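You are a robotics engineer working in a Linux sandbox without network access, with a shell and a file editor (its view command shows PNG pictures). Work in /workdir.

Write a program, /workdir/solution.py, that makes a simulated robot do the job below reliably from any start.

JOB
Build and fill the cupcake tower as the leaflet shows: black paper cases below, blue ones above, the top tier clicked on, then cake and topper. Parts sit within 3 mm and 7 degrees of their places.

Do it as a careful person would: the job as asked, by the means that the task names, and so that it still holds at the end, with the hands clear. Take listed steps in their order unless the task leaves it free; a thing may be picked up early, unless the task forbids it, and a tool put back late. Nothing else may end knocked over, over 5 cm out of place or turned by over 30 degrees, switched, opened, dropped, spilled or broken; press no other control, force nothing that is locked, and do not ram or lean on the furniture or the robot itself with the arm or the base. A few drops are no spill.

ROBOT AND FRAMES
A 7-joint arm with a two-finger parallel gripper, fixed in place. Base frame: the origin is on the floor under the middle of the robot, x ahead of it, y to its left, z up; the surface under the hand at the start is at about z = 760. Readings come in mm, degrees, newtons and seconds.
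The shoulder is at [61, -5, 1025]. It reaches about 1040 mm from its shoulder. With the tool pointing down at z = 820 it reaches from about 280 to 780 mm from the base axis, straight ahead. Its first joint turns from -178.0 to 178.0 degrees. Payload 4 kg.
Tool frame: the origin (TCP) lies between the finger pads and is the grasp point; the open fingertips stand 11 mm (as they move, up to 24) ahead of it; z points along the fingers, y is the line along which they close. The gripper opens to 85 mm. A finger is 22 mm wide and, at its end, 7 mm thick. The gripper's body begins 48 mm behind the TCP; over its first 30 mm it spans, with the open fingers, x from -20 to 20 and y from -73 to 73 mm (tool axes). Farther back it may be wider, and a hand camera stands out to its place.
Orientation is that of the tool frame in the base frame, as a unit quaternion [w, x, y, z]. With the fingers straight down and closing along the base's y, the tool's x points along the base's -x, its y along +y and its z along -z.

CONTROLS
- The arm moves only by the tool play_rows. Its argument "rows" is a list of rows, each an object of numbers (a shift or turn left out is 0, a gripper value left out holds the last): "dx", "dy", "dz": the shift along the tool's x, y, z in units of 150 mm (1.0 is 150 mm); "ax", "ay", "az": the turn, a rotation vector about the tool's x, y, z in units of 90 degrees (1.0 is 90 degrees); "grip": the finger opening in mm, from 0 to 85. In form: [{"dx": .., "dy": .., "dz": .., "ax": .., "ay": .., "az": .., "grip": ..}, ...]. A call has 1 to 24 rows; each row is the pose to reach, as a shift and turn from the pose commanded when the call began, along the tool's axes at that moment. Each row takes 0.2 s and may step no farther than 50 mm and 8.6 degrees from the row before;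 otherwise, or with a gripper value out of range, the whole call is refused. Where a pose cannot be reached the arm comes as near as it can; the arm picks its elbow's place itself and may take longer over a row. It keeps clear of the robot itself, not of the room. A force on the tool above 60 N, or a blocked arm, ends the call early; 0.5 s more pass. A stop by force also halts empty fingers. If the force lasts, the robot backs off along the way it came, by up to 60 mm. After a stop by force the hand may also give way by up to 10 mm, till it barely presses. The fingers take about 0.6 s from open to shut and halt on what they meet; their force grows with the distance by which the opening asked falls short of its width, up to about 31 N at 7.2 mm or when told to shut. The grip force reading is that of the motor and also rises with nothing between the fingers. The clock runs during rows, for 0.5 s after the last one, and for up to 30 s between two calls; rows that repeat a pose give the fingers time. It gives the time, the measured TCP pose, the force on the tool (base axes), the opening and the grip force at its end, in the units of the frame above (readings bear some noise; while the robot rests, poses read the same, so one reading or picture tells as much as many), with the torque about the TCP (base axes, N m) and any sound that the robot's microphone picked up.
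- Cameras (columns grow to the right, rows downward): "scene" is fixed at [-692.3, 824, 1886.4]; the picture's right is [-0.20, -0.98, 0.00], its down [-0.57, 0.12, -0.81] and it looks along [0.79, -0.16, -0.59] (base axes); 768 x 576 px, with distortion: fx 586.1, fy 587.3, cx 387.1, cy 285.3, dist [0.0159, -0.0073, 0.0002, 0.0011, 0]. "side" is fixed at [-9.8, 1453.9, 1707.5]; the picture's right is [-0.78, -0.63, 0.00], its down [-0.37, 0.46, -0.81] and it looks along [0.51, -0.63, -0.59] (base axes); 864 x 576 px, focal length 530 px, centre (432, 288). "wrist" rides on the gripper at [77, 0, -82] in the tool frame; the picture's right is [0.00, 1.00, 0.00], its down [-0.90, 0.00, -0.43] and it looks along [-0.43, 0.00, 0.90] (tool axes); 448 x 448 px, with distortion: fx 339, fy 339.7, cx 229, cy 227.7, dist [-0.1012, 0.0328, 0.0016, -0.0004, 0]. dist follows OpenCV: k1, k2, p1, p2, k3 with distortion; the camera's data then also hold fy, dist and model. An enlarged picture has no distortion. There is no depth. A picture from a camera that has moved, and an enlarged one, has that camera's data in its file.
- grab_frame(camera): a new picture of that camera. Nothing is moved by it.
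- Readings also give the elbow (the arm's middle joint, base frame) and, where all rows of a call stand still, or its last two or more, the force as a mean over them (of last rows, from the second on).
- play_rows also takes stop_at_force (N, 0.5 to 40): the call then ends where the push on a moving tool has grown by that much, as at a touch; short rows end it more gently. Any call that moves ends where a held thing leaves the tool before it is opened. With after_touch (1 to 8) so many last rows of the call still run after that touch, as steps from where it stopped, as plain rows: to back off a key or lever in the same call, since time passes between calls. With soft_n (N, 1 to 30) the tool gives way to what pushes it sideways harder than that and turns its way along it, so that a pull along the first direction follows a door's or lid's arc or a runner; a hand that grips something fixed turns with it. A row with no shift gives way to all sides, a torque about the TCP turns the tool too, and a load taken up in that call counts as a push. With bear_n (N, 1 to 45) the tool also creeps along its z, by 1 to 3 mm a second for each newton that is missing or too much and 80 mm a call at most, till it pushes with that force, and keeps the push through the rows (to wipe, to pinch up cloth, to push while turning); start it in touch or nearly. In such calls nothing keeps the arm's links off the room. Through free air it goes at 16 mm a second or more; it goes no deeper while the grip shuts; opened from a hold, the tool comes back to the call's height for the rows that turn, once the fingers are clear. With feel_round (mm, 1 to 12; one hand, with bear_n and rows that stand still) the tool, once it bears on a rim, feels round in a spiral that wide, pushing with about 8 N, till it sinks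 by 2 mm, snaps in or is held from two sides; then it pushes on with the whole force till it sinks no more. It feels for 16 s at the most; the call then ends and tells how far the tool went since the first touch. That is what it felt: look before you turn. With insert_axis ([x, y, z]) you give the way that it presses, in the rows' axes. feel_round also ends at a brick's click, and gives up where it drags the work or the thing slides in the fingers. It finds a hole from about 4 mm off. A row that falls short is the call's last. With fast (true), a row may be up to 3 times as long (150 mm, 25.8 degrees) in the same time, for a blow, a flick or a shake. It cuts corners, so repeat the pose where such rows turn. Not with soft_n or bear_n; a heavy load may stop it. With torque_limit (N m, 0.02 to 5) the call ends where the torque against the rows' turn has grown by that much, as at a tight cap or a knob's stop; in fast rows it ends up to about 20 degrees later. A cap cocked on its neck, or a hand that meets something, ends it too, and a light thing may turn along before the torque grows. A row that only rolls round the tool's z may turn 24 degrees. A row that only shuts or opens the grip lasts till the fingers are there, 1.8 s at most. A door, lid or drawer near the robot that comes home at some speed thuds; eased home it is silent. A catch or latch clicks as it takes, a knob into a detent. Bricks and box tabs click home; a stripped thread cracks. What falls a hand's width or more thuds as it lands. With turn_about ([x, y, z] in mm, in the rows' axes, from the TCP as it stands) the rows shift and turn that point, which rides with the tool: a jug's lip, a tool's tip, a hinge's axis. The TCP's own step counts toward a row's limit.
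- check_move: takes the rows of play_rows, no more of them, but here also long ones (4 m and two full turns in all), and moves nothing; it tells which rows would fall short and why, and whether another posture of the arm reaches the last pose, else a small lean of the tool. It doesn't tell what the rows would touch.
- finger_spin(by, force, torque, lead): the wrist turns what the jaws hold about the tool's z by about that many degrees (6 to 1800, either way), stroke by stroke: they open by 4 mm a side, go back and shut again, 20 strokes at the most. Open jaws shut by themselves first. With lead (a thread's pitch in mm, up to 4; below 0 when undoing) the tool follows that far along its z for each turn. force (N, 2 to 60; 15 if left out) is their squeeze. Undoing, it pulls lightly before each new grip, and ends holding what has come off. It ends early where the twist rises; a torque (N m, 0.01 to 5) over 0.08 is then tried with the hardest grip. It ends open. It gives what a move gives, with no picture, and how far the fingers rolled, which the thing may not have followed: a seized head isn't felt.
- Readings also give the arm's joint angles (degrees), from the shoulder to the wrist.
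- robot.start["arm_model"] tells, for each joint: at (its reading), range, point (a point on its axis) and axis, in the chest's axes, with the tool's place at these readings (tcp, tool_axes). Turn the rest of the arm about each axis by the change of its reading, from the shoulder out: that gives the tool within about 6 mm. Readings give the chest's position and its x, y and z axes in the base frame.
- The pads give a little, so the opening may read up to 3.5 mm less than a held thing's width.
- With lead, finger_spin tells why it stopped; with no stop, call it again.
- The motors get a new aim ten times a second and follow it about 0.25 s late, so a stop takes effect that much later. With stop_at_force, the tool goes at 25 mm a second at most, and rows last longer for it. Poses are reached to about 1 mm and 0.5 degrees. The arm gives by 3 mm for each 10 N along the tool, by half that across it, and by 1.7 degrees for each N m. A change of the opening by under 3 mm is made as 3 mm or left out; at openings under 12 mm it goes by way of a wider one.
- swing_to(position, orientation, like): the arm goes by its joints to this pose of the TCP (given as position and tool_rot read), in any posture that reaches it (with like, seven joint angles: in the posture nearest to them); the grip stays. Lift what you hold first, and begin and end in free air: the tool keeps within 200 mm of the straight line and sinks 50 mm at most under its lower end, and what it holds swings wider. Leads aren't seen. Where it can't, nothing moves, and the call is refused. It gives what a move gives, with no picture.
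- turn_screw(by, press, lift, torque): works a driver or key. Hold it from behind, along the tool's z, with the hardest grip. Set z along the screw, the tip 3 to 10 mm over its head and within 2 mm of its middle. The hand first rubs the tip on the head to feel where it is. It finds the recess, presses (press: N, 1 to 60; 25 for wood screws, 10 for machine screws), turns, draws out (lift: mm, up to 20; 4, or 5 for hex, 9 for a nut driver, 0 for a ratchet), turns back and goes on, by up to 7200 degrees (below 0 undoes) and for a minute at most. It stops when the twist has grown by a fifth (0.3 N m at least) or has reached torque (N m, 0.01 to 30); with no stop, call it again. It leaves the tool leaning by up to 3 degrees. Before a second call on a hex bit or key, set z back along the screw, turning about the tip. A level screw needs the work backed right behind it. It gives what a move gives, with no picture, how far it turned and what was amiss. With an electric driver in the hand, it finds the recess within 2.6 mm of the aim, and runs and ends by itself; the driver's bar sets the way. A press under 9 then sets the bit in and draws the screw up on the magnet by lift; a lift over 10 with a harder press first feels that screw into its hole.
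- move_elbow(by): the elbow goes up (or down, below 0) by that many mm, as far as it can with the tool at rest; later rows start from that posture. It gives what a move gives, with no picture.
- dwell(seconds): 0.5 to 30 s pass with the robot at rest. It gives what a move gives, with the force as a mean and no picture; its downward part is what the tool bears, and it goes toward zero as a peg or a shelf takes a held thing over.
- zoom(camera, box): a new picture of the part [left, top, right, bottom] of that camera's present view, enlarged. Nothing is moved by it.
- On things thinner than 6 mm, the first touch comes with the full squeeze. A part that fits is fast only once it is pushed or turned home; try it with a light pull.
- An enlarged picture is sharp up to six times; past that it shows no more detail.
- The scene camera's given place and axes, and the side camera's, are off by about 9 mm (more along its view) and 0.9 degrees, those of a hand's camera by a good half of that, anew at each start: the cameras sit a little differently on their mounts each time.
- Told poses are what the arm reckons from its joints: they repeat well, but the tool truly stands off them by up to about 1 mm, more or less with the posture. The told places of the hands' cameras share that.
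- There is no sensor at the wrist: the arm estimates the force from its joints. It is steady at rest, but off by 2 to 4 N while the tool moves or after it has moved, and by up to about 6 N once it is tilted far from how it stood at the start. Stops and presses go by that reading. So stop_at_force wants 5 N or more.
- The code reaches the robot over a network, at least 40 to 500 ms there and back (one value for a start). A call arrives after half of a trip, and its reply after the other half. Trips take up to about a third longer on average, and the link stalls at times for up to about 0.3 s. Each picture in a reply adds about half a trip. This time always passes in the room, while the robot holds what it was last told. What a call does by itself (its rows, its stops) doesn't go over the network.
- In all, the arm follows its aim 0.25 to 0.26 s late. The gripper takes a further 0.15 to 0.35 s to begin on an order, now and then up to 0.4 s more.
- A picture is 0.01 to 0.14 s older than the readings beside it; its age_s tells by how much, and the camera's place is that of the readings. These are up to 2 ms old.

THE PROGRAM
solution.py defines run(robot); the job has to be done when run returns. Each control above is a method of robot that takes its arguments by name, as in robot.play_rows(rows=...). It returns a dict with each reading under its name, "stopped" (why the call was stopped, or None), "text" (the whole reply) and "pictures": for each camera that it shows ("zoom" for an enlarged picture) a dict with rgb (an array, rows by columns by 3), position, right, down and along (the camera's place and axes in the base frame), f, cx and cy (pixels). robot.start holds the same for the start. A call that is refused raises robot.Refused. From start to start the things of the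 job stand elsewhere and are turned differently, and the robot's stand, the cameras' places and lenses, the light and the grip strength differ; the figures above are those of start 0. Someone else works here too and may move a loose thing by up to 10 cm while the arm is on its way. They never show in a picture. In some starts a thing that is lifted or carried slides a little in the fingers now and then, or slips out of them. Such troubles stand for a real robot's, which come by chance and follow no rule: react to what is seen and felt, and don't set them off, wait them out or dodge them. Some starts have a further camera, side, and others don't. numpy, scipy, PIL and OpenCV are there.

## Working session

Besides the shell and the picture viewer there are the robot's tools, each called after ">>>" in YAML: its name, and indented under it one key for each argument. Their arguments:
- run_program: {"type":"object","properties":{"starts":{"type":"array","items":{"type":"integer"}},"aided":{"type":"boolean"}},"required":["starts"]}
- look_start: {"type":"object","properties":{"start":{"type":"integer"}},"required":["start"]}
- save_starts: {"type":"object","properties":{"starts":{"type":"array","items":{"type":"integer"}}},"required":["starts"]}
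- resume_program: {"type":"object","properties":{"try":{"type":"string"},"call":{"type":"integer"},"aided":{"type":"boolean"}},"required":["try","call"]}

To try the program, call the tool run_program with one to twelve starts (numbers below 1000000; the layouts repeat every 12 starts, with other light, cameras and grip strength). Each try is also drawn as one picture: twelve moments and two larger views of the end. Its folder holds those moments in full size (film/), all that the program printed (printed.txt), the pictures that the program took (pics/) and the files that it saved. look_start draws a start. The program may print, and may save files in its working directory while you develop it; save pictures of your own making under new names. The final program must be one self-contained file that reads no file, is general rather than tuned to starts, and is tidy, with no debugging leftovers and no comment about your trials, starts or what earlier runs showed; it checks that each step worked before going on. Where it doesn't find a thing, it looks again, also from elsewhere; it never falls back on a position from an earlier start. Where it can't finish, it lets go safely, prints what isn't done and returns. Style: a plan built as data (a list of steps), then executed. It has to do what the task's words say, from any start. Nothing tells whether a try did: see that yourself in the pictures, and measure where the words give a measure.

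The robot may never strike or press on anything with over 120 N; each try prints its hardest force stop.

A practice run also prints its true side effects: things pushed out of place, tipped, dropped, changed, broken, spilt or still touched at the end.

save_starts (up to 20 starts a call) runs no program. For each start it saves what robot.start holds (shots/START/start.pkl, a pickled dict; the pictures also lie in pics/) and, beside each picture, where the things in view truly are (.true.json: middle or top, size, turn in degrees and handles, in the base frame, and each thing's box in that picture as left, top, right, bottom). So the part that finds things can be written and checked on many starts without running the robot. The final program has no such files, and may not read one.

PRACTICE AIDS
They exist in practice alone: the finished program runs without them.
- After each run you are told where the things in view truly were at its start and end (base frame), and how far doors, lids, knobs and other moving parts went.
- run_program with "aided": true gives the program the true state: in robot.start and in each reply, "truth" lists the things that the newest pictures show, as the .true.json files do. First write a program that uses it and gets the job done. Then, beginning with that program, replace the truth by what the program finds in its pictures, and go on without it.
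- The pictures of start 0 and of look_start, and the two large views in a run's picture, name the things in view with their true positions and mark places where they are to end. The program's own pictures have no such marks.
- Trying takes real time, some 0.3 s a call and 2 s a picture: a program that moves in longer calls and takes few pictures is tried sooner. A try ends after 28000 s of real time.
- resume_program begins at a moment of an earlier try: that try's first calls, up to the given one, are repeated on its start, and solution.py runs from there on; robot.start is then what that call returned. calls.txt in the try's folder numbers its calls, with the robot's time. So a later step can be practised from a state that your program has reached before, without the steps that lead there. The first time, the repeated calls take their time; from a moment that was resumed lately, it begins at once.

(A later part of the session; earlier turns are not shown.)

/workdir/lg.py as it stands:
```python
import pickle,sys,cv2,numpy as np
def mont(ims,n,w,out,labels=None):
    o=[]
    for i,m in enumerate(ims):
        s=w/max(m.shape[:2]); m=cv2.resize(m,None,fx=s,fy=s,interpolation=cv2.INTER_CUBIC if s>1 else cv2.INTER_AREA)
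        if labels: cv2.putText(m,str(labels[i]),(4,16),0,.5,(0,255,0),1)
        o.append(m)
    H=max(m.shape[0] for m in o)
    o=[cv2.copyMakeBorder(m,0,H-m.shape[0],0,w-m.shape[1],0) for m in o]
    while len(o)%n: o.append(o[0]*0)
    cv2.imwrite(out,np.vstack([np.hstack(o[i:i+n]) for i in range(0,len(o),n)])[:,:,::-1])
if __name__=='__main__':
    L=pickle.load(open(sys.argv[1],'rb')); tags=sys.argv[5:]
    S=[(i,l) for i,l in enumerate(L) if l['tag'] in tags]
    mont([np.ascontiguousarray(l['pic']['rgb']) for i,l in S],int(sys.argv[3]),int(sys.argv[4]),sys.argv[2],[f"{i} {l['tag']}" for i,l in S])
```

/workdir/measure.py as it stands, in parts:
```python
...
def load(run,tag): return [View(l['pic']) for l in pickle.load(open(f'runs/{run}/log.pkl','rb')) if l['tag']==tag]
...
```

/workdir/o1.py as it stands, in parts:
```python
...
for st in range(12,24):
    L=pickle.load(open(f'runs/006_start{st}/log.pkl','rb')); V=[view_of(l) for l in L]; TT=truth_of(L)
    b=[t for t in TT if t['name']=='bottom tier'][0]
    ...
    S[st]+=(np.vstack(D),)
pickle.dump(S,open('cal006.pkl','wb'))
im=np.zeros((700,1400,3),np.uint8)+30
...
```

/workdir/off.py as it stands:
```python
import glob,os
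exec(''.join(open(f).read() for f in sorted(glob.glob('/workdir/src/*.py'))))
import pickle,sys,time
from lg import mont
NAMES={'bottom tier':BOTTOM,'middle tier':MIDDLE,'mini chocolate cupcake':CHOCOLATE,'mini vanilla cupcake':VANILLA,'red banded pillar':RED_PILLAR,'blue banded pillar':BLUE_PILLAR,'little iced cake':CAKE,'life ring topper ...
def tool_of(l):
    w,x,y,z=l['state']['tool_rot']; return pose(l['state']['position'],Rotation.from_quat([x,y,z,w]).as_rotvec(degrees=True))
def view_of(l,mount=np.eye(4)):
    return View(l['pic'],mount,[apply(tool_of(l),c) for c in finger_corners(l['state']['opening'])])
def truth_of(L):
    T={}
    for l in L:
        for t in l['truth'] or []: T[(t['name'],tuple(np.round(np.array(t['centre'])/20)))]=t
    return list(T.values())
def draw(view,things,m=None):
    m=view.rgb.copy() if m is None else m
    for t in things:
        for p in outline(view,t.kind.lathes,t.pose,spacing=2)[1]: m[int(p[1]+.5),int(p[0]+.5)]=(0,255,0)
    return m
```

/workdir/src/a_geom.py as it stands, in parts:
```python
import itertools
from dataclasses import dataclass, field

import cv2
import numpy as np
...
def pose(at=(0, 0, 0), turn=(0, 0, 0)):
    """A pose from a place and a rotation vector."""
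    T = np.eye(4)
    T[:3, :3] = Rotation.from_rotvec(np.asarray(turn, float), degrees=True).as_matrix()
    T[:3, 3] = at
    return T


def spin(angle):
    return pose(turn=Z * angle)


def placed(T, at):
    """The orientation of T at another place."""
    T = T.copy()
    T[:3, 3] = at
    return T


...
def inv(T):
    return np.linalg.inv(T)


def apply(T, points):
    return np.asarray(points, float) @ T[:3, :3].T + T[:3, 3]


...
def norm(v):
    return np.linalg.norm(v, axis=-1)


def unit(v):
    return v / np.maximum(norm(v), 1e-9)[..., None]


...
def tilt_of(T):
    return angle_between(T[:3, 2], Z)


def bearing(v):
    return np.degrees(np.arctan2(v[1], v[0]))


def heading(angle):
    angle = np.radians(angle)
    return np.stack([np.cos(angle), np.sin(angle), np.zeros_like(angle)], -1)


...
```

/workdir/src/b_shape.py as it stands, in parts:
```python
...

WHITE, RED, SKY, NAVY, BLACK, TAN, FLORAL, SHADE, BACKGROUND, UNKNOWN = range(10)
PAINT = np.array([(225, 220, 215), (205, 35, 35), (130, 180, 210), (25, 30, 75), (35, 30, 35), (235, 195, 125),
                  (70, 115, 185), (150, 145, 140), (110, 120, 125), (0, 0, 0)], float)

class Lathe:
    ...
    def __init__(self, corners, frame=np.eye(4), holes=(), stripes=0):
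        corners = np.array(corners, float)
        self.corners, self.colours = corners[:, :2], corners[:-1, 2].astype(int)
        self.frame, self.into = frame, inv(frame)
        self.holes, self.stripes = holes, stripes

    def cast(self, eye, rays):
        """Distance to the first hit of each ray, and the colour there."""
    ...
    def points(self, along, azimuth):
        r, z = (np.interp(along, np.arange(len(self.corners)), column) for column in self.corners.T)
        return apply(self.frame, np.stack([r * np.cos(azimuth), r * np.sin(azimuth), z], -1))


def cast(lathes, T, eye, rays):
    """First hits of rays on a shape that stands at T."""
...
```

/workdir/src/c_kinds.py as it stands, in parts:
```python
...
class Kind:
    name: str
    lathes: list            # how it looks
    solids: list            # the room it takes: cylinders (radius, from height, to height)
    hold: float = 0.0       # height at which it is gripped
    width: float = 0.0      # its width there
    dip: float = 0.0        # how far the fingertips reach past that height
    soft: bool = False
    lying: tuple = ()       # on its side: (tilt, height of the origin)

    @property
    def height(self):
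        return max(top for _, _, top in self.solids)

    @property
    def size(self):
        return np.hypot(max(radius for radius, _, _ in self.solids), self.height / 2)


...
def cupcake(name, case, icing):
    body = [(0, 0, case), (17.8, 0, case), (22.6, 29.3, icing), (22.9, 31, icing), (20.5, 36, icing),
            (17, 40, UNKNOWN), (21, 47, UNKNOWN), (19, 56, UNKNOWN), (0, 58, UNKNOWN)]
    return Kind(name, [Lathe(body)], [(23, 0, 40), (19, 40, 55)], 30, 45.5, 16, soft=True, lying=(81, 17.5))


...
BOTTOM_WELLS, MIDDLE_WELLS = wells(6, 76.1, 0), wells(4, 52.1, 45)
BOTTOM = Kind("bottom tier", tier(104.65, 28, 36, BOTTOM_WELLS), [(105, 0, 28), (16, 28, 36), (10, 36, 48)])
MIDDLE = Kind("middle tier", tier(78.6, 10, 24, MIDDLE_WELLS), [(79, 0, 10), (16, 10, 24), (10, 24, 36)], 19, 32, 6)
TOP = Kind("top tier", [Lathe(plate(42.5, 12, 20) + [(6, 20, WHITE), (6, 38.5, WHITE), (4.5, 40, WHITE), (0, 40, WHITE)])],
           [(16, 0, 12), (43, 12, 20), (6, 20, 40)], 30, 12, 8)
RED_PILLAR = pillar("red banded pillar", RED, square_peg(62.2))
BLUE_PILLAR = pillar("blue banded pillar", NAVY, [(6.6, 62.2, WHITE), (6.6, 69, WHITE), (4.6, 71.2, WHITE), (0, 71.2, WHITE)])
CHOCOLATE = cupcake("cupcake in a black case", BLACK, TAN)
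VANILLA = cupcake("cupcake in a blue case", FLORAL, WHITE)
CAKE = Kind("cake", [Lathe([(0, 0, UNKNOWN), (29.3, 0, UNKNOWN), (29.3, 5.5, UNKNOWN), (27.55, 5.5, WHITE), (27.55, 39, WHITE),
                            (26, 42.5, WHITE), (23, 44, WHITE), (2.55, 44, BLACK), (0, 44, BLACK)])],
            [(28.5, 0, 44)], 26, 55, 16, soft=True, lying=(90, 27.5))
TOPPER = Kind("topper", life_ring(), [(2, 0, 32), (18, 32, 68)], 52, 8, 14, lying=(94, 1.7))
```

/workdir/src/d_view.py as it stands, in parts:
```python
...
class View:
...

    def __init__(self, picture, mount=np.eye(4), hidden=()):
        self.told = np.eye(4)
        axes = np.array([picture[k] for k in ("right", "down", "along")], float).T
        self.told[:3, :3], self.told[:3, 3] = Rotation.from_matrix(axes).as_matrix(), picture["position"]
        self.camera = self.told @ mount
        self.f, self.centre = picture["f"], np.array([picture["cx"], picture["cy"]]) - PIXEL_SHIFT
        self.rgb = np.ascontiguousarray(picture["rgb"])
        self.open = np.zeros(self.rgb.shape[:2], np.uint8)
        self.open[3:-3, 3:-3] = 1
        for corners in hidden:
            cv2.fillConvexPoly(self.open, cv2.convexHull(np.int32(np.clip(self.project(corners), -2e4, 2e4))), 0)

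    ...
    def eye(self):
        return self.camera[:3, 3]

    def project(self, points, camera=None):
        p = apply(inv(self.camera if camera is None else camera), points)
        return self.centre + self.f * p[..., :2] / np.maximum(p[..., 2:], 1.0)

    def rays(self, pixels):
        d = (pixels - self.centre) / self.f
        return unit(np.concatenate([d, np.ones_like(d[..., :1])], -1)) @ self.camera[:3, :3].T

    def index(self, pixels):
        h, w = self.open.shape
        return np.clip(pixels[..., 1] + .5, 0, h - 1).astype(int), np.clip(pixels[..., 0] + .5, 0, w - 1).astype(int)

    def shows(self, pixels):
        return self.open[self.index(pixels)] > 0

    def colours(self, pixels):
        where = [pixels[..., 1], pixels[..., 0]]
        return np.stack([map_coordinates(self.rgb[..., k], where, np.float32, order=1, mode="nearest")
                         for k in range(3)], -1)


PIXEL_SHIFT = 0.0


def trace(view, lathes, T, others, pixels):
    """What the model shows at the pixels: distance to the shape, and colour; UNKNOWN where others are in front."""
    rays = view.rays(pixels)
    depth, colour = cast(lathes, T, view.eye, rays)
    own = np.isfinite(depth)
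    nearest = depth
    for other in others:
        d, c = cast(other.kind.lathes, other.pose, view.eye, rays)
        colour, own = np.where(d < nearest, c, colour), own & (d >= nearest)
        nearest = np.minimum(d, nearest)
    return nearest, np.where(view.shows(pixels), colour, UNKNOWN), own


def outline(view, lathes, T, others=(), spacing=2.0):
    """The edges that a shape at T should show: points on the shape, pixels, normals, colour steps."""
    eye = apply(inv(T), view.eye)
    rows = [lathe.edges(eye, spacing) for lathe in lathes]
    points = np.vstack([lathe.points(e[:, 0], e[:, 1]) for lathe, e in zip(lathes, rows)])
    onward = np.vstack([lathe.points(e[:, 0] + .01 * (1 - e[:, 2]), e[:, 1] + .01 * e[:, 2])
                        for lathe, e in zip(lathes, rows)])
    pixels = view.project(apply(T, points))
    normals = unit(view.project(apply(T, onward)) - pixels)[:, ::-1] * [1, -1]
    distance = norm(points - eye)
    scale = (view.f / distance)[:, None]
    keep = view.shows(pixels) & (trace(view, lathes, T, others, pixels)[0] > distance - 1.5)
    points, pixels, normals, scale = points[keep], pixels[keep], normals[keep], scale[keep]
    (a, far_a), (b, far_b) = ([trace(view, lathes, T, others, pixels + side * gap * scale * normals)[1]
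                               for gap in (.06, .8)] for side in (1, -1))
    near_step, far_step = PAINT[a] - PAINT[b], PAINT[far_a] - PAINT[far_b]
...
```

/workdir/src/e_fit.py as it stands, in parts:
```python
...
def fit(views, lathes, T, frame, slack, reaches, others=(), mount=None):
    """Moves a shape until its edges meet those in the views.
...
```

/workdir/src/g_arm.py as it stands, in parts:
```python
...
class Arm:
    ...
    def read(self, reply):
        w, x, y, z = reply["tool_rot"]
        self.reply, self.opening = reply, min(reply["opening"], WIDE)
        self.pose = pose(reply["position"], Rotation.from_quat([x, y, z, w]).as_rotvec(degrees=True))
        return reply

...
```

View /workdir/v/a.png

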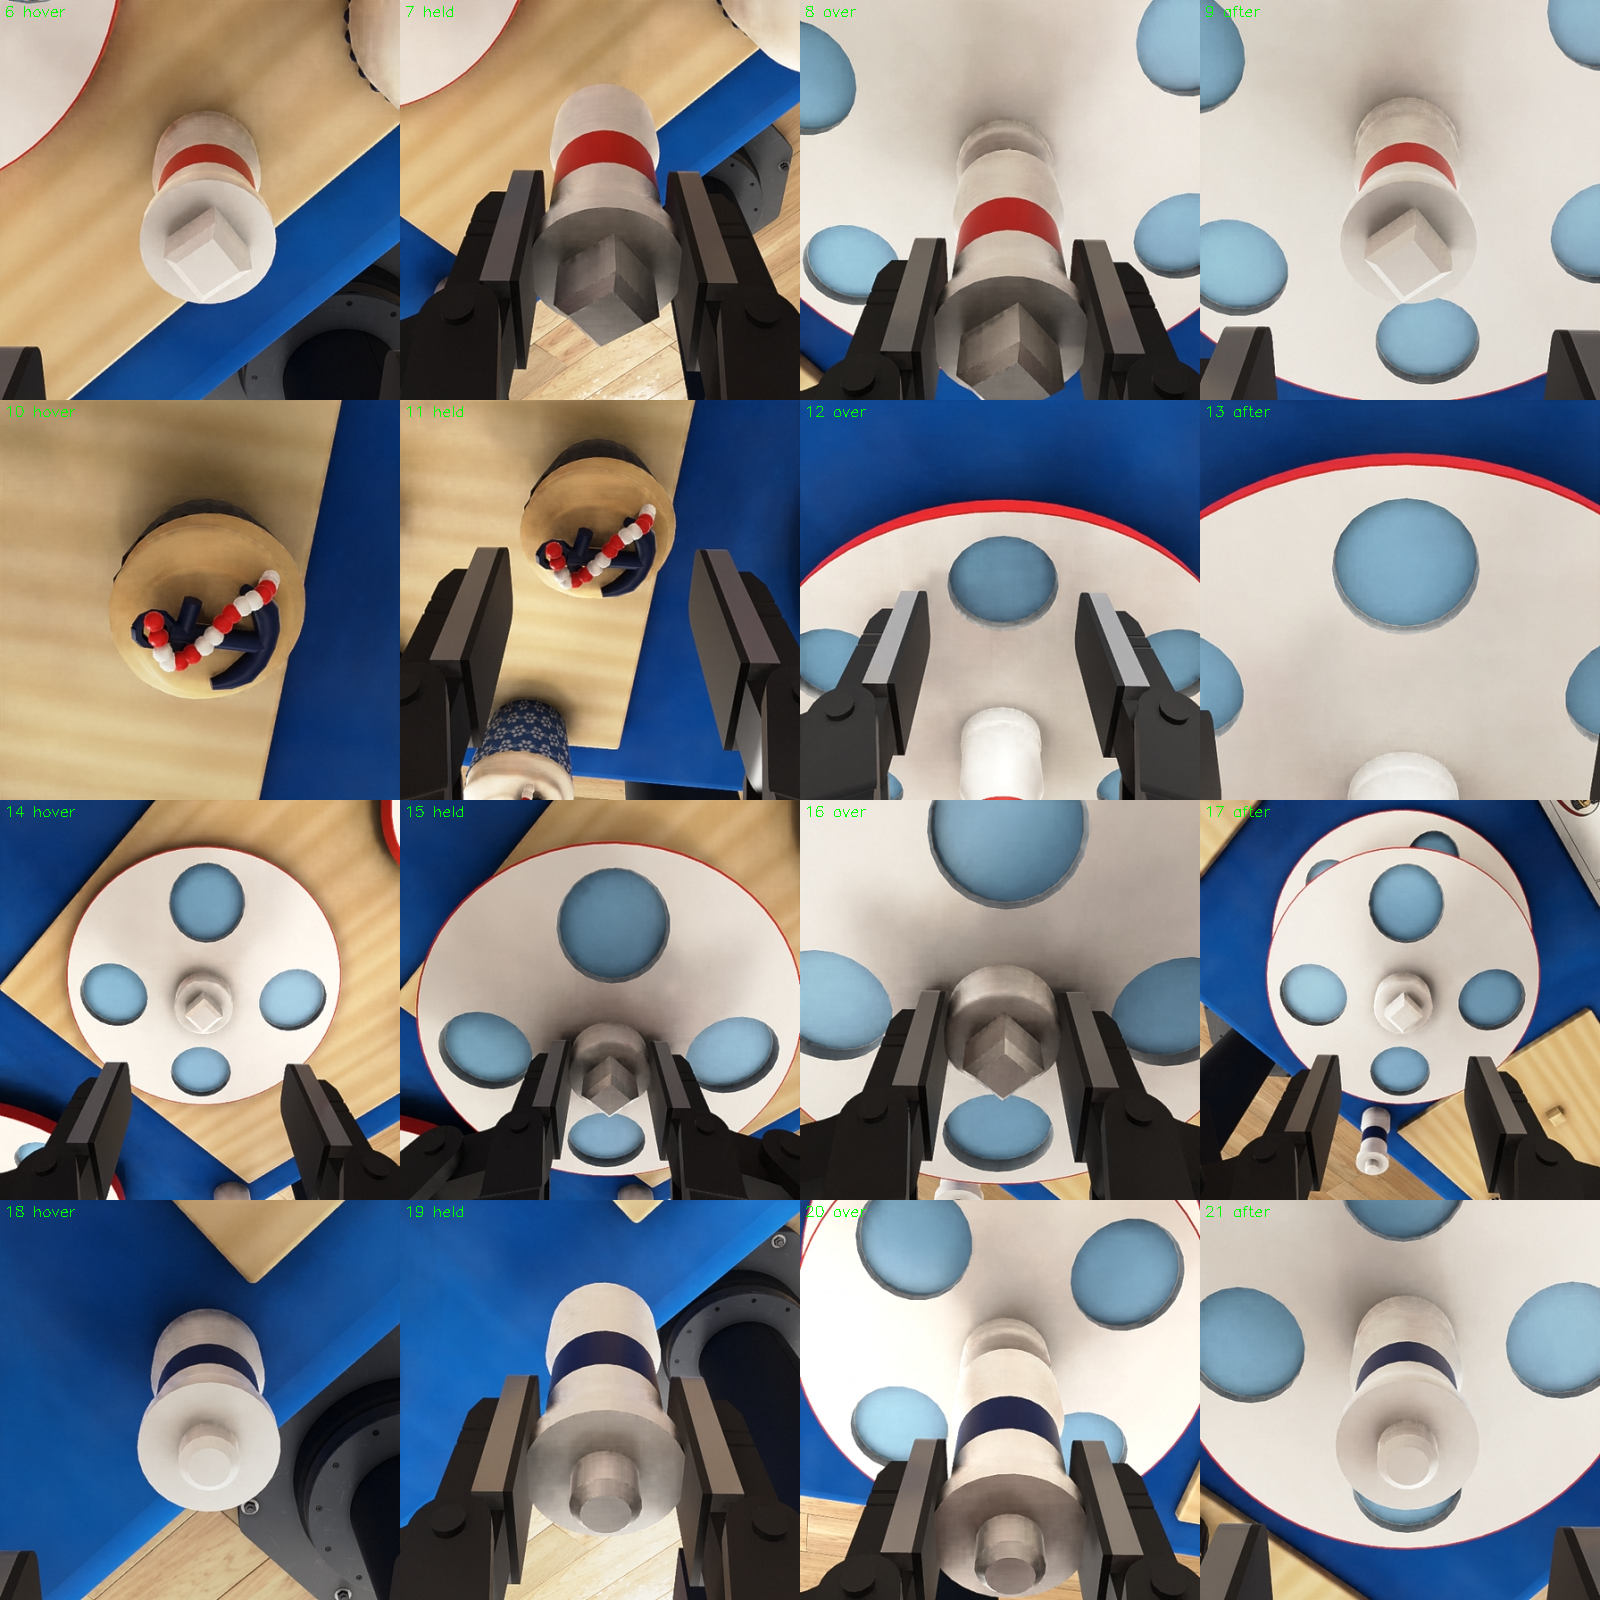

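```bash
cd /workdir
cat > o2.py <<'EOF'
from off import *
S=pickle.load(open('cal006.pkl','rb')); S={k:v[:2] for k,v in S.items()}; pickle.dump(S,open('cal006s.pkl','wb'))
ims=[]
for st in range(12,24):
    L=pickle.load(open(f'runs/006_start{st}/log.pkl','rb')); mount,th=S[st]; V=[view_of(l,mount) for l in L]
    B=th[0][1][:3,3]
    # leaflet line
    best=[]
    def cl(v,p):
        px=v.project(p); c=v.rgb[v.index(px)].astype(float)+12; a=(c[...,0]-c[...,2])/c.max(-1); ok=v.shows(px)
        return (a<-.5)*ok,((abs(a)<.22)&(c.max(-1)>130))*ok,ok
    A=bearing(B)+np.arange(-70,70,1.); D=np.arange(90,300,2.); U=np.arange(-120,121,8.)
    p=B+heading(A)[:,None,None]*D[:,None,None]+heading(A-90)[:,None,None]*U[:,None]
    c,w,n=np.sum([cl(v,p) for v in V[:6]],0); c=c/np.maximum(n,1); w=w/np.maximum(n,1)
    sc=(c[:,:-4]*w[:,4:]).mean(-1); i,j=np.unravel_index(gaussian_filter1d(sc,1,axis=1).argmax(),sc.shape)
    F=pose(B+heading(A[i])*D[j+2],Z*(A[i]-90)); print(st,A[i]-90,D[j+2],sc[i,j].round(2),'tier yaw',bearing(th[0][1][:3,0]).round(1))
    g=np.stack(np.meshgrid(np.arange(-640,640,1.6),np.arange(130,-330,-1.6),[0]),-1)[:,:,0]; p=apply(F,g)
    out=np.zeros(g.shape); wt=np.zeros(g.shape[:2])
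    for v in V:
        px=v.project(p); w=v.shows(px)*(unit(v.eye-p)[...,2]**40)*(apply(inv(v.camera),p)[...,2]>0); out+=v.rgb[v.index(px)]*w[...,None]; wt+=w
    m=np.uint8(out/np.maximum(wt,1e-30)[...,None]); m[int(130/1.6),::3]=(0,255,0); m[int(380/1.6),::6]=(0,255,0); ims.append(m)
mont(ims,2,800,'v/a.png',list(range(12)))
EOF
python3 o2.py; rm cal006.pkl
```

```text
12 -44.913246238817386 150.0 1.0 tier yaw -42.4
13 -45.51697287564264 124.0 0.83 tier yaw -45.7
14 -45.0433397929036 146.0 1.0 tier yaw -43.1
15 -45.544108691621034 138.0 0.67 tier yaw -44.1
16 -45.90508681766153 140.0 1.0 tier yaw -46.9
17 -45.050208680855974 136.0 0.76 tier yaw -50.5
18 -44.10993618416165 152.0 0.93 tier yaw -121.6
19 -89.90423653007241 160.0 1.0 tier yaw -92.0
20 -45.06662631029294 134.0 0.84 tier yaw -47.5
21 -45.11390734150533 126.0 0.8 tier yaw -45.2
22 -45.46797704849027 130.0 0.82 tier yaw -48.6
23 -44.92656903553704 134.0 0.82 tier yaw -42.7
```

View /workdir/v/a.png

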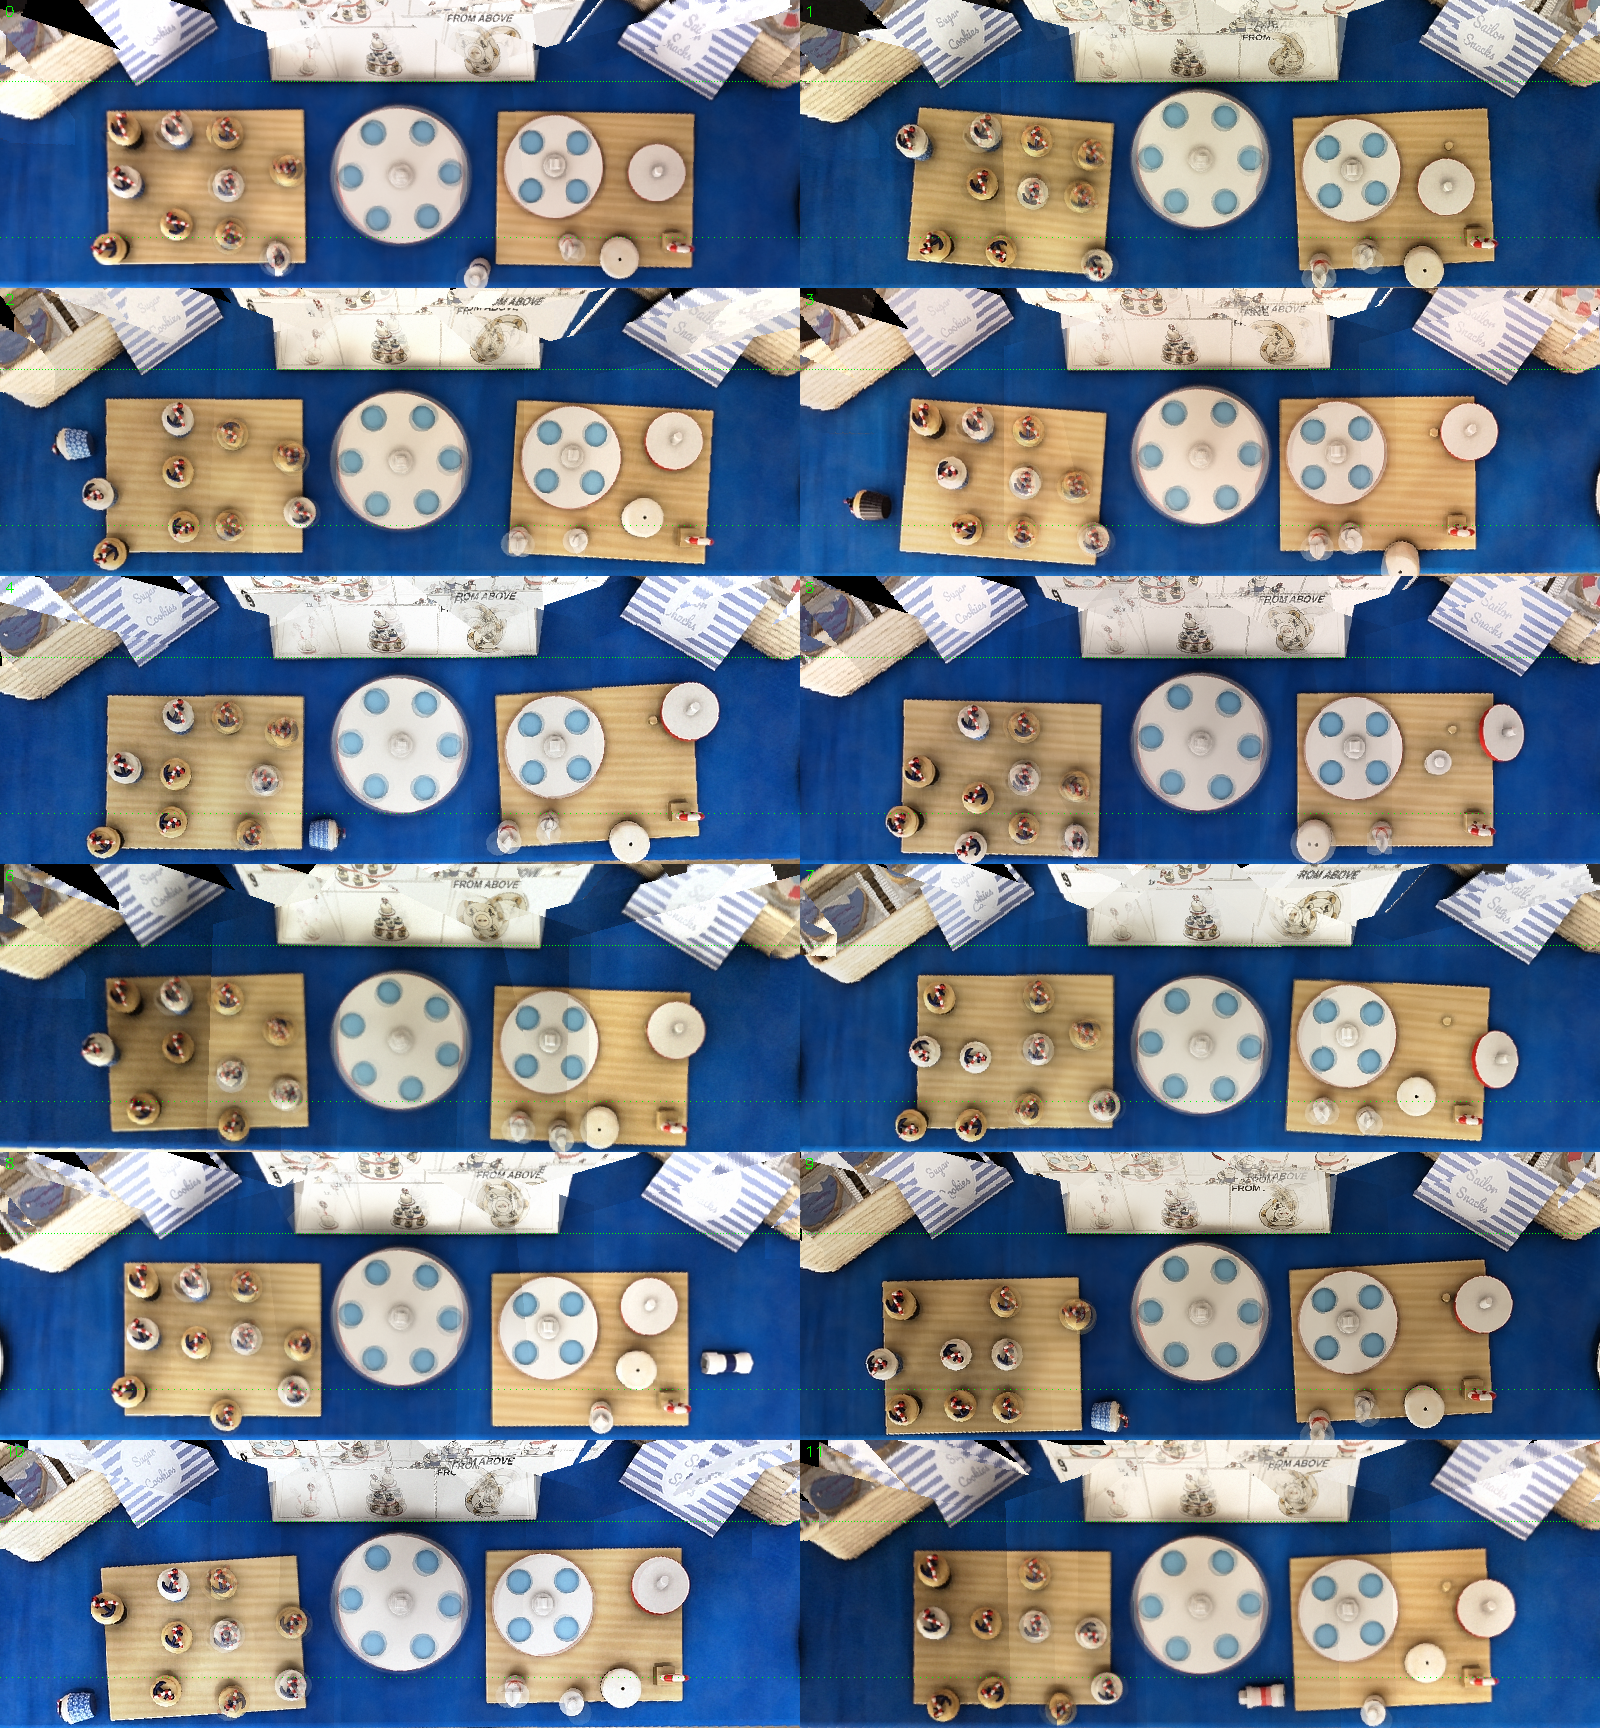

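```bash
cd /workdir
python3 - <<'EOF'
import re
s=open('src/a_geom.py').read()
s=s.replace("from dataclasses import dataclass, field\n","from dataclasses import dataclass, field\nfrom functools import cached_property\n")
open('src/a_geom.py','w').write(s)
s=open('src/b_shape.py').read()
s=s.replace("BACKGROUND, UNKNOWN = range(10)","BACKGROUND, UNKNOWN, TRIM = range(11)").replace("(110, 120, 125), (0, 0, 0)]","(110, 120, 125), (0, 0, 0), (0, 0, 0)]")
open('src/b_shape.py','w').write(s)
s=open('src/c_kinds.py').read()
s=s.replace("(19, 56, UNKNOWN), (0, 58, UNKNOWN)]","(19, 56, UNKNOWN), (12, 50, TRIM), (0, 50, TRIM)]")
s=s.replace("    lying: tuple = ()       # on its side: (tilt, height of the origin)\n","    lying: tuple = ()       # on its side: (tilt, height of the origin)\n    yaws: tuple = (0,)      # the turns about its axis at which it looks different\n")
s=s.replace('(10, 36, 48)])','(10, 36, 48)], yaws=range(0, 60, 12))').replace("19, 32, 6)","19, 32, 6, yaws=range(0, 90, 15))").replace("lying=(94, 1.7))","lying=(86, 1.7), yaws=range(0, 360, 30))")
open('src/c_kinds.py','w').write(s)
s=open('src/d_view.py').read()
s=s.replace("def __init__(self, picture, mount=np.eye(4), hidden=()):","def __init__(self, picture, mount=np.eye(4), hidden=(), white=None):")
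s=s.replace("""np.array([picture["cx"], picture["cy"]]) - PIXEL_SHIFT""","""np.array([picture["cx"], picture["cy"]])""").replace("\n\nPIXEL_SHIFT = 0.0\n","")
s=s.replace("""        self.open = np.zeros(""","""        self.white = self.palest() if white is None else white
        self.open = np.zeros(""")
s=s.replace("""                         for k in range(3)], -1)
""","""                         for k in range(3)], -1)

    def palest(self):
        \"\"\"The colour cast, from the palest pixels that aren't burnt out.\"\"\"
        rgb = self.rgb[::3, ::3].reshape(-1, 3)
        rgb = rgb[rgb.max(axis=1) < 250]
        white = rgb[rgb.min(axis=1) >= np.percentile(rgb.min(axis=1), 90)].mean(axis=0) + 1
        return white / white.max()

    @cached_property
    def likeness(self):
        \"\"\"For each pixel and each colour of the shapes, how alike they are (0 to 255); also for cloth and wood.\"\"\"
        r, g, b = np.moveaxis(cv2.GaussianBlur(self.rgb, (0, 0), .9) / self.white.astype(np.float32) + 12, -1, 0)
        light = np.maximum(np.maximum(r, g), b)
        warm, green = (r - b) / light, (g - (r + b) / 2) / light

        def ramp(value, none, full):
            return np.clip((value - none) / (full - none), 0, 1)

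        def near(mask):
            return ramp(cv2.GaussianBlur(mask, (0, 0), 4), 0, .12)

        like = {WHITE: ramp(warm, -.3, -.15) * ramp(warm, .3, .18) * ramp(light, 85, 125) * ramp(green, -.15, -.07),
                RED: ramp(green, -.04, -.13) * ramp(warm, .1, .3),
                SKY: ramp(warm, -.65, -.55) * ramp(warm, -.12, -.22) * ramp(green, -.04, -.01) * ramp(light, 80, 115),
                NAVY: ramp(light, 150, 115) * ramp(warm, .05, -.1),
                BLACK: ramp(light, 125, 85) * ramp(warm, -.55, -.35),
                FLORAL: ramp(warm, -.72, -.58) * ramp(warm, .08, -.08) * ramp(light, 45, 70),
                TAN: ramp(warm, .14, .26) * ramp(green, -.13, -.06) * ramp(light, 65, 95),
                CLOTH: ramp(warm, -.45, -.6)}
        like[BACKGROUND] = np.maximum(like[CLOTH], like[TAN])
        like[TRIM] = near(like[RED]) * near(ramp(light, 125, 85) * (1 - like[RED]) * (1 - like[CLOTH]))
        return np.stack([np.uint8(255 * like.get(colour, 0 * light)) for colour in range(len(PAINT))], -1)
""")
open('src/d_view.py','w').write(s)
s=open('src/b_shape.py').read()
s=s.replace("BACKGROUND, UNKNOWN, TRIM = range(11)","BACKGROUND, UNKNOWN, TRIM, CLOTH = range(12)").replace("(0, 0, 0), (0, 0, 0)]","(0, 0, 0), (0, 0, 0), (0, 0, 0)]")
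open('src/b_shape.py','w').write(s)
EOF
cat > src/f_find.py <<'EOF'
# ---------------------------------------------------------------- finding the parts

def rate(views, kind, stance, places, samples=17):
    """How well a part fits the colours of the views, from 0 to 1, with its middle over each of the places.

    stance: its pose with the middle over the origin.
    """
    hits, counts = np.zeros((2, len(places), len(PAINT)))
    middles = places + apply(stance, Z * kind.height / 2)
    steps = np.linspace(-1, 1, samples) * (kind.size + 6)
    square = np.stack(np.meshgrid(steps, steps), -1).reshape(-1, 2)
    for view in views:
        pixels = view.project(middles)
        depth = apply(inv(view.camera), middles)[:, 2]
        shown = np.flatnonzero(view.shows(pixels) & (depth > 60))
        tiles = np.floor(pixels[shown] / (.2 * view.f)) @ [1, 1000]
        for tile in np.unique(tiles):
            group = shown[tiles == tile]
            model = group[norm(pixels[group] - pixels[group].mean(axis=0)).argmin()]
            offsets = square * view.f / depth[model] * norm(middles[model] - view.eye) / depth[model]
            colour = cast(kind.lathes, pose(places[model]) @ stance, view.eye, view.rays(pixels[model] + offsets))[1]
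            near = cv2.dilate(np.uint8(colour != BACKGROUND).reshape(samples, -1), np.ones((3, 3))).ravel() > 0
            used = near & (colour != UNKNOWN) & (colour != SHADE)
            index = view.index(pixels[group, None] + offsets[used])
            sort = np.eye(len(PAINT))[colour[used]]
            counts[group] += view.open[index] @ sort
            hits[group] += view.open[index] * (view.likeness[(*index, colour[used])] / 255) @ sort
    weight = counts / (counts + 4 + .06 * counts.sum(axis=1, keepdims=True))
    score = np.exp(np.sum(weight * np.log(.02 + hits / np.maximum(counts, 1)), 1) / np.maximum(weight.sum(axis=1), 1e-6))
    return score * (counts.sum(axis=1) > 25)


def stances(kind, lying):
    """The ways in which a part may rest with its middle over the origin."""
    if not lying:
        return [spin(yaw) for yaw in kind.yaws]
    if not kind.lying:
        return []
    tilt, height = kind.lying
    rolls = (90, 270) if kind is TOPPER else (0,)
    return [spin(yaw) @ pose((-kind.height / 2, 0, height), Y * tilt) @ spin(roll) for yaw in range(0, 360, 20) for roll in rolls]


def guesses(views, kind, places, lying, most):
    """The likeliest poses of a part, as (score, pose)."""
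    ways = stances(kind, lying)
    if not ways or not len(places):
        return []
    scores = np.array([rate(views, kind, way, places) for way in ways])
    best, found = scores.max(axis=0), []
    while len(found) < most and best.max() > .4:
        i = best.argmax()
        found.append((best[i], pose(places[i]) @ ways[scores[:, i].argmax()]))
        best[norm(places - places[i]) < .8 * kind.size] = 0
    return found


EOF
cat > o3.py <<'EOF'
from off import *
S=pickle.load(open('cal006s.pkl','rb'))
LF={12:(-44.9,150),13:(-45.5,124),14:(-45,146),15:(-45.5,138),16:(-45.9,140),17:(-45,136),18:(-44.1,152),19:(-89.9,160),20:(-45,134),21:(-45.1,126),22:(-45.5,130),23:(-44.9,134)}
def load(st):
    L=pickle.load(open(f'runs/006_start{st}/log.pkl','rb')); mount,th=S[st]; V=[view_of(l,mount) for l in L]
    for v in V: v.white=V[0].palest() if v is V[0] else V[0].white
    a,d=LF[st]; F=pose(th[0][1][:3,3]+heading(a+90)*d,Z*a)
    return V,F,th,truth_of(L)
if __name__=='__main__':
  for st in map(int,sys.argv[1:]):
    V,F,th,TT=load(st)
    g=np.stack(np.meshgrid(np.arange(-640,640,5.),np.arange(-10,-350,-5.),[4.5]),-1).reshape(-1,3); pl=apply(F,g)
    pl=pl[norm(pl-th[0][1][:3,3])>115]
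    for k in (MIDDLE,TOP,CAKE,RED_PILLAR,BLUE_PILLAR,CHOCOLATE,VANILLA,TOPPER):
      for ly in (0,1):
        t0=time.time(); G=guesses(V[6:],k,pl,ly,{CHOCOLATE:8,VANILLA:6}.get(k,3) if not ly else 2); o=[]
        for s,T in G:
            m=apply(T,Z*k.height/2); t=min(TT,key=lambda t:norm(m[:2]-t['centre'][:2])); d=norm(m[:2]-t['centre'][:2])
            o.append('%.2f%s'%(s,'*%d'%d if NAMES[t['name']] is k and d<15 and (t['tilt']>45)==ly else '('+t['name'][:6]+')' if d<25 else ''))
        if G: print(st,k.name[-12:],ly,'%.1fs'%(time.time()-t0),' '.join(o))
EOF
python3 o3.py 14 17
```

```text
14 middle tier 0 10.0s 0.85*2 0.42 0.41
14 top tier 0 0.9s 0.82 0.51 0.47
14 cake 0 1.0s 0.85*5 0.73 0.69(mini v)
14 cake 1 15.6s 0.95(little) 0.83
14 anded pillar 0 0.6s 0.74*3 0.52 0.50(mini v)
14 anded pillar 1 12.6s 0.70 0.54
14 anded pillar 0 0.6s 0.72*5 0.63 0.62
14 anded pillar 1 10.1s 0.73 0.66
14 a black case 0 0.6s 0.88*1 0.86*5 0.83*0 0.82*2 0.80*4 0.74*3 0.54(mini v) 0.53(mini v)
14 a black case 1 10.6s 0.65(mini c) 0.65(mini c)
14  a blue case 0 0.6s 0.84*1 0.74*1 0.74*5 0.47 0.41 0.41
14  a blue case 1 12.6s 0.92*1 0.72
14 topper 0 7.5s 0.63*2 0.52 0.49(mini v)
14 topper 1 24.1s 0.50 0.48
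17 middle tier 0 8.9s 0.85*2
17 top tier 0 0.8s 0.62 0.51 0.47
17 cake 0 0.9s 0.84*2 0.67 0.67(mini v)
17 cake 1 13.5s 0.93 0.86(little)
17 anded pillar 0 0.7s 0.81*1 0.60 0.57
17 anded pillar 1 14.3s 0.59(red ba) 0.58
17 anded pillar 0 0.7s 0.81*1 0.65 0.63
17 anded pillar 1 13.0s 0.66 0.65
17 a black case 0 0.5s 0.91*4 0.89*0 0.88*5 0.88*3 0.87*4 0.86*4 0.68(mini v) 0.60(mini v)
17 a black case 1 13.6s 0.71(mini c) 0.69(mini c)
17  a blue case 0 1.0s 0.78*2 0.78*2 0.74*5 0.67*8
17  a blue case 1 13.7s 0.69 0.67
17 topper 0 7.0s 0.69*13 0.53(red ba) 0.50
17 topper 1 23.1s 0.52(red ba) 0.50(red ba)
```

```bash
cd /workdir && python3 - <<'EOF'
s=open('src/d_view.py').read()
s=s.replace("""        like[TRIM] =""","""        like[UNKNOWN] = near(ramp(like[BACKGROUND], .5, .2))
        like[TRIM] =""")
open('src/d_view.py','w').write(s)
s=open('src/f_find.py').read()
s=s.replace('''    ways = stances(kind, lying)
    if not ways or not len(places):
''','''    ways = stances(kind, lying)
    if ways:
        places = places[share(views, places + apply(ways[0], Z * kind.height * (.5 if lying else .7)), UNKNOWN) > .6]
    if not ways or not len(places):
''')
s=s.replace('''def stances(''','''def share(views, points, colour):
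    """How much the points look like the colour, as a mean over the views that show them."""
    total, count = np.zeros((2, *points.shape[:-1]))
    for view in views:
        index = view.index(view.project(points))
        total += view.open[index] * (view.likeness[(*index, colour)] / 255)
        count += view.open[index]
    return total / np.maximum(count, 1)


def stances(''')
s+='''def refine(views, kind, T, others, slack=(6, 6, 5, 6, 6, 10), reaches=(9, 5, 2.5, 1.2)):
    """A part's pose, fitted to the nearest views, and how sure that is, from 0 to 1."""
    middle = apply(T, Z * kind.height / 2)
    views = sorted((view for view in views if view.shows(view.project(middle))), key=lambda view: norm(view.eye - middle))[:4]
    others = [other for other in others if norm(other.middle - middle) < other.kind.size + kind.size + 40]
    T, met, _ = fit(views, kind.lathes, T, placed(T, middle), np.array(slack) * [1, 1, 1, 1, 1, len(kind.yaws) > 1], reaches, others)
    return T, met


'''
open('src/f_find.py','w').write(s)
EOF
cat > o4.py <<'EOF'
from o3 import *
for st in map(int,sys.argv[1:]):
    V,F,th,TT=load(st)
    g=np.stack(np.meshgrid(np.arange(-640,640,5.),np.arange(-10,-350,-5.),[4.5]),-1).reshape(-1,3); pl=apply(F,g)
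    pl=pl[norm(pl-th[0][1][:3,3])>115]
    for k in (MIDDLE,TOP,CAKE,RED_PILLAR,BLUE_PILLAR,CHOCOLATE,VANILLA,TOPPER):
      for ly in (0,1):
        if ly and k in (TOPPER,) and st!=14: continue
        t0=time.time(); G=guesses(V[6:],k,pl,ly,{CHOCOLATE:7,VANILLA:5}.get(k,2) if not ly else 1); o=[]; t1=time.time()
        for s,T in G:
            T,met=refine(V[6:],k,T,[]); s2=rate(V[6:],k,T,np.zeros((1,3)))[0]
            m=apply(T,Z*k.height/2); t=min(TT,key=lambda t:norm(m[:2]-t['centre'][:2])); d=norm(m[:2]-t['centre'][:2])
            o.append('%d/%d/%d%s'%(s*100,s2*100,met*100,'*%d,%d,%d'%(d,T[2,3]-t['foot_top_z'][0],tilt_of(T)-t['tilt']) if NAMES[t['name']] is k and d<15 and (t['tilt']>45)==ly else '('+t['name'][:6]+')' if d<25 else ' z%.1f t%d'%(T[2,3],tilt_of(T)) if k is TOP else ''))
        if G: print(st,k.name[:3]+k.name[-8:],ly,'%.1f+%.1fs'%(t1-t0,time.time()-t1),' '.join(o))
EOF
(python3 o4.py 14 17 > v/1.txt &  python3 o4.py 15 20 > v/2.txt; wait); cat v/1.txt v/2.txt
```

```text
14 middle tier 0 5.8+1.1s 84/94/80*0,0,0 43/38/17
14 toptop tier 0 0.4+0.3s 84/90/88 z768.7 t0 52/51/21 z763.2 t9
14 cakcake 0 0.5+0.2s 84/88/99*1,0,0 72/68/25
14 cakcake 1 7.1+0.1s 95/97/71(little)
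14 redd pillar 0 0.4+0.3s 76/81/85*0,0,0 52/49/12
14 redd pillar 1 7.2+0.0s 75/64/34
14 blud pillar 0 0.4+0.3s 70/71/93*0,0,0 62/61/6
14 blud pillar 1 7.4+0.0s 73/72/30
14 cupack case 0 0.4+1.2s 86/88/84*1,0,2 86/90/83*1,0,2 85/89/89*1,0,0 84/86/86*0,0,2 82/79/85*0,0,1 74/78/68*1,1,2 55/53/74(mini v)
14 cupack case 1 6.6+0.1s 65/63/21(mini c)
14 cuplue case 0 0.3+0.7s 83/87/77*1,0,2 76/79/75*0,0,1 75/77/75*0,3,1 47/46/13 43/39/5
14 cuplue case 1 6.5+0.1s 93/94/30*5,22,-5
14 toptopper 0 4.8+0.3s 66/71/56*3,-2,7 51/47/17
14 toptopper 1 15.2+0.2s 49/51/7
17 middle tier 0 5.0+1.2s 86/94/84*0,0,0 40/43/31
17 toptop tier 0 0.4+0.3s 59/70/28 z765.0 t9 52/45/16 z765.4 t2
17 cakcake 0 0.4+0.3s 84/85/99*0,0,0 67/66/33(mini v)
17 cakcake 1 6.6+0.0s 90/83/38
17 redd pillar 0 0.3+0.3s 80/89/90*0,0,0 60/59/14
17 redd pillar 1 6.7+0.2s 59/55/18(red ba)
17 blud pillar 0 0.4+0.4s 81/86/84*1,0,1 65/54/11
17 blud pillar 1 7.3+0.1s 65/60/12
17 cupack case 0 0.5+1.1s 89/93/86*0,2,1 88/90/85*1,1,1 88/86/67*1,0,2 88/88/79*1,2,1 85/90/91*0,1,1 85/91/83*1,0,1 67/53/83(mini v)
17 cupack case 1 6.1+0.1s 70/70/30(mini c)
17 cuplue case 0 0.2+0.5s 78/80/80*1,0,1 78/76/84*1,0,2 72/79/71*0,3,5 67/72/55*0,3,2
17 cuplue case 1 6.7+0.1s 69/65/11
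17 toptopper 0 4.1+0.5s 70/63/40*2,-5,0 51/49/25(red ba)
15 middle tier 0 6.2+1.2s 84/94/81*1,0,0 45/47/31
15 toptop tier 0 0.4+0.3s 88/87/85 z768.7 t0 48/48/17 z758.1 t6
15 cakcake 0 0.5+0.3s 73/73/78*2,8,-4 70/65/22(mini v)
15 cakcake 1 7.6+0.0s 84/82/32
15 redd pillar 0 0.4+0.3s 74/78/78*1,0,0 54/52/15
15 redd pillar 1 7.7+0.2s 53/53/13(red ba)
15 blud pillar 0 0.4+0.2s 62/61/10 61/57/7
15 blud pillar 1 8.2+0.1s 63/62/8
15 cupack case 0 0.4+1.0s 82/84/69*1,0,2 81/85/78*0,-1,1 81/85/89*1,0,2 81/87/74*1,-1,0 71/72/62*1,0,2 62/52/90(mini v) 48/37/60(mini v)
15 cupack case 1 6.3+0.1s 68/69/59*2,25,-6
15 cuplue case 0 0.4+0.6s 78/83/73*1,0,1 72/78/83*0,2,1 68/73/92*1,0,4 68/69/64*0,-2,2 51/47/18
15 cuplue case 1 6.5+0.2s 71/67/19
15 toptopper 0 4.9+0.4s 70/69/50*9,-1,3 52/40/17(red ba)
20 middle tier 0 5.6+1.1s 82/95/81*0,0,0 44/33/25
20 toptop tier 0 0.4+0.3s 81/84/81 z768.7 t0 51/48/16 z766.3 t2
20 cakcake 0 0.4+0.3s 83/89/88*0,0,1 73/73/30(mini v)
20 cakcake 1 6.8+0.2s 94/96/67(little)
20 redd pillar 0 0.3+0.3s 80/86/84*0,0,0 50/43/23(mini v)
20 redd pillar 1 6.7+0.2s 60/62/16(red ba)
20 blud pillar 0 0.4+0.2s 63/62/7 61/62/10
20 blud pillar 1 6.8+0.1s 82/81/78*0,21,0
20 cupack case 0 0.4+1.1s 87/85/81*0,2,2 83/86/75*0,0,2 79/78/72*0,1,3 78/84/80*1,0,1 75/82/75*0,0,3 75/76/90*0,2,2 62/43/76(mini v)
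20 cupack case 1 7.3+0.2s 66/65/23(mini c)
20 cuplue case 0 0.4+0.8s 78/82/77*0,0,1 77/80/81*0,1,1 76/81/77*0,1,4 73/78/89*0,0,0 48/50/6
20 cuplue case 1 7.5+0.1s 76/69/11(blue b)
20 toptopper 0 5.4+0.4s 69/63/48*6,0,5 51/43/19(red ba)
```

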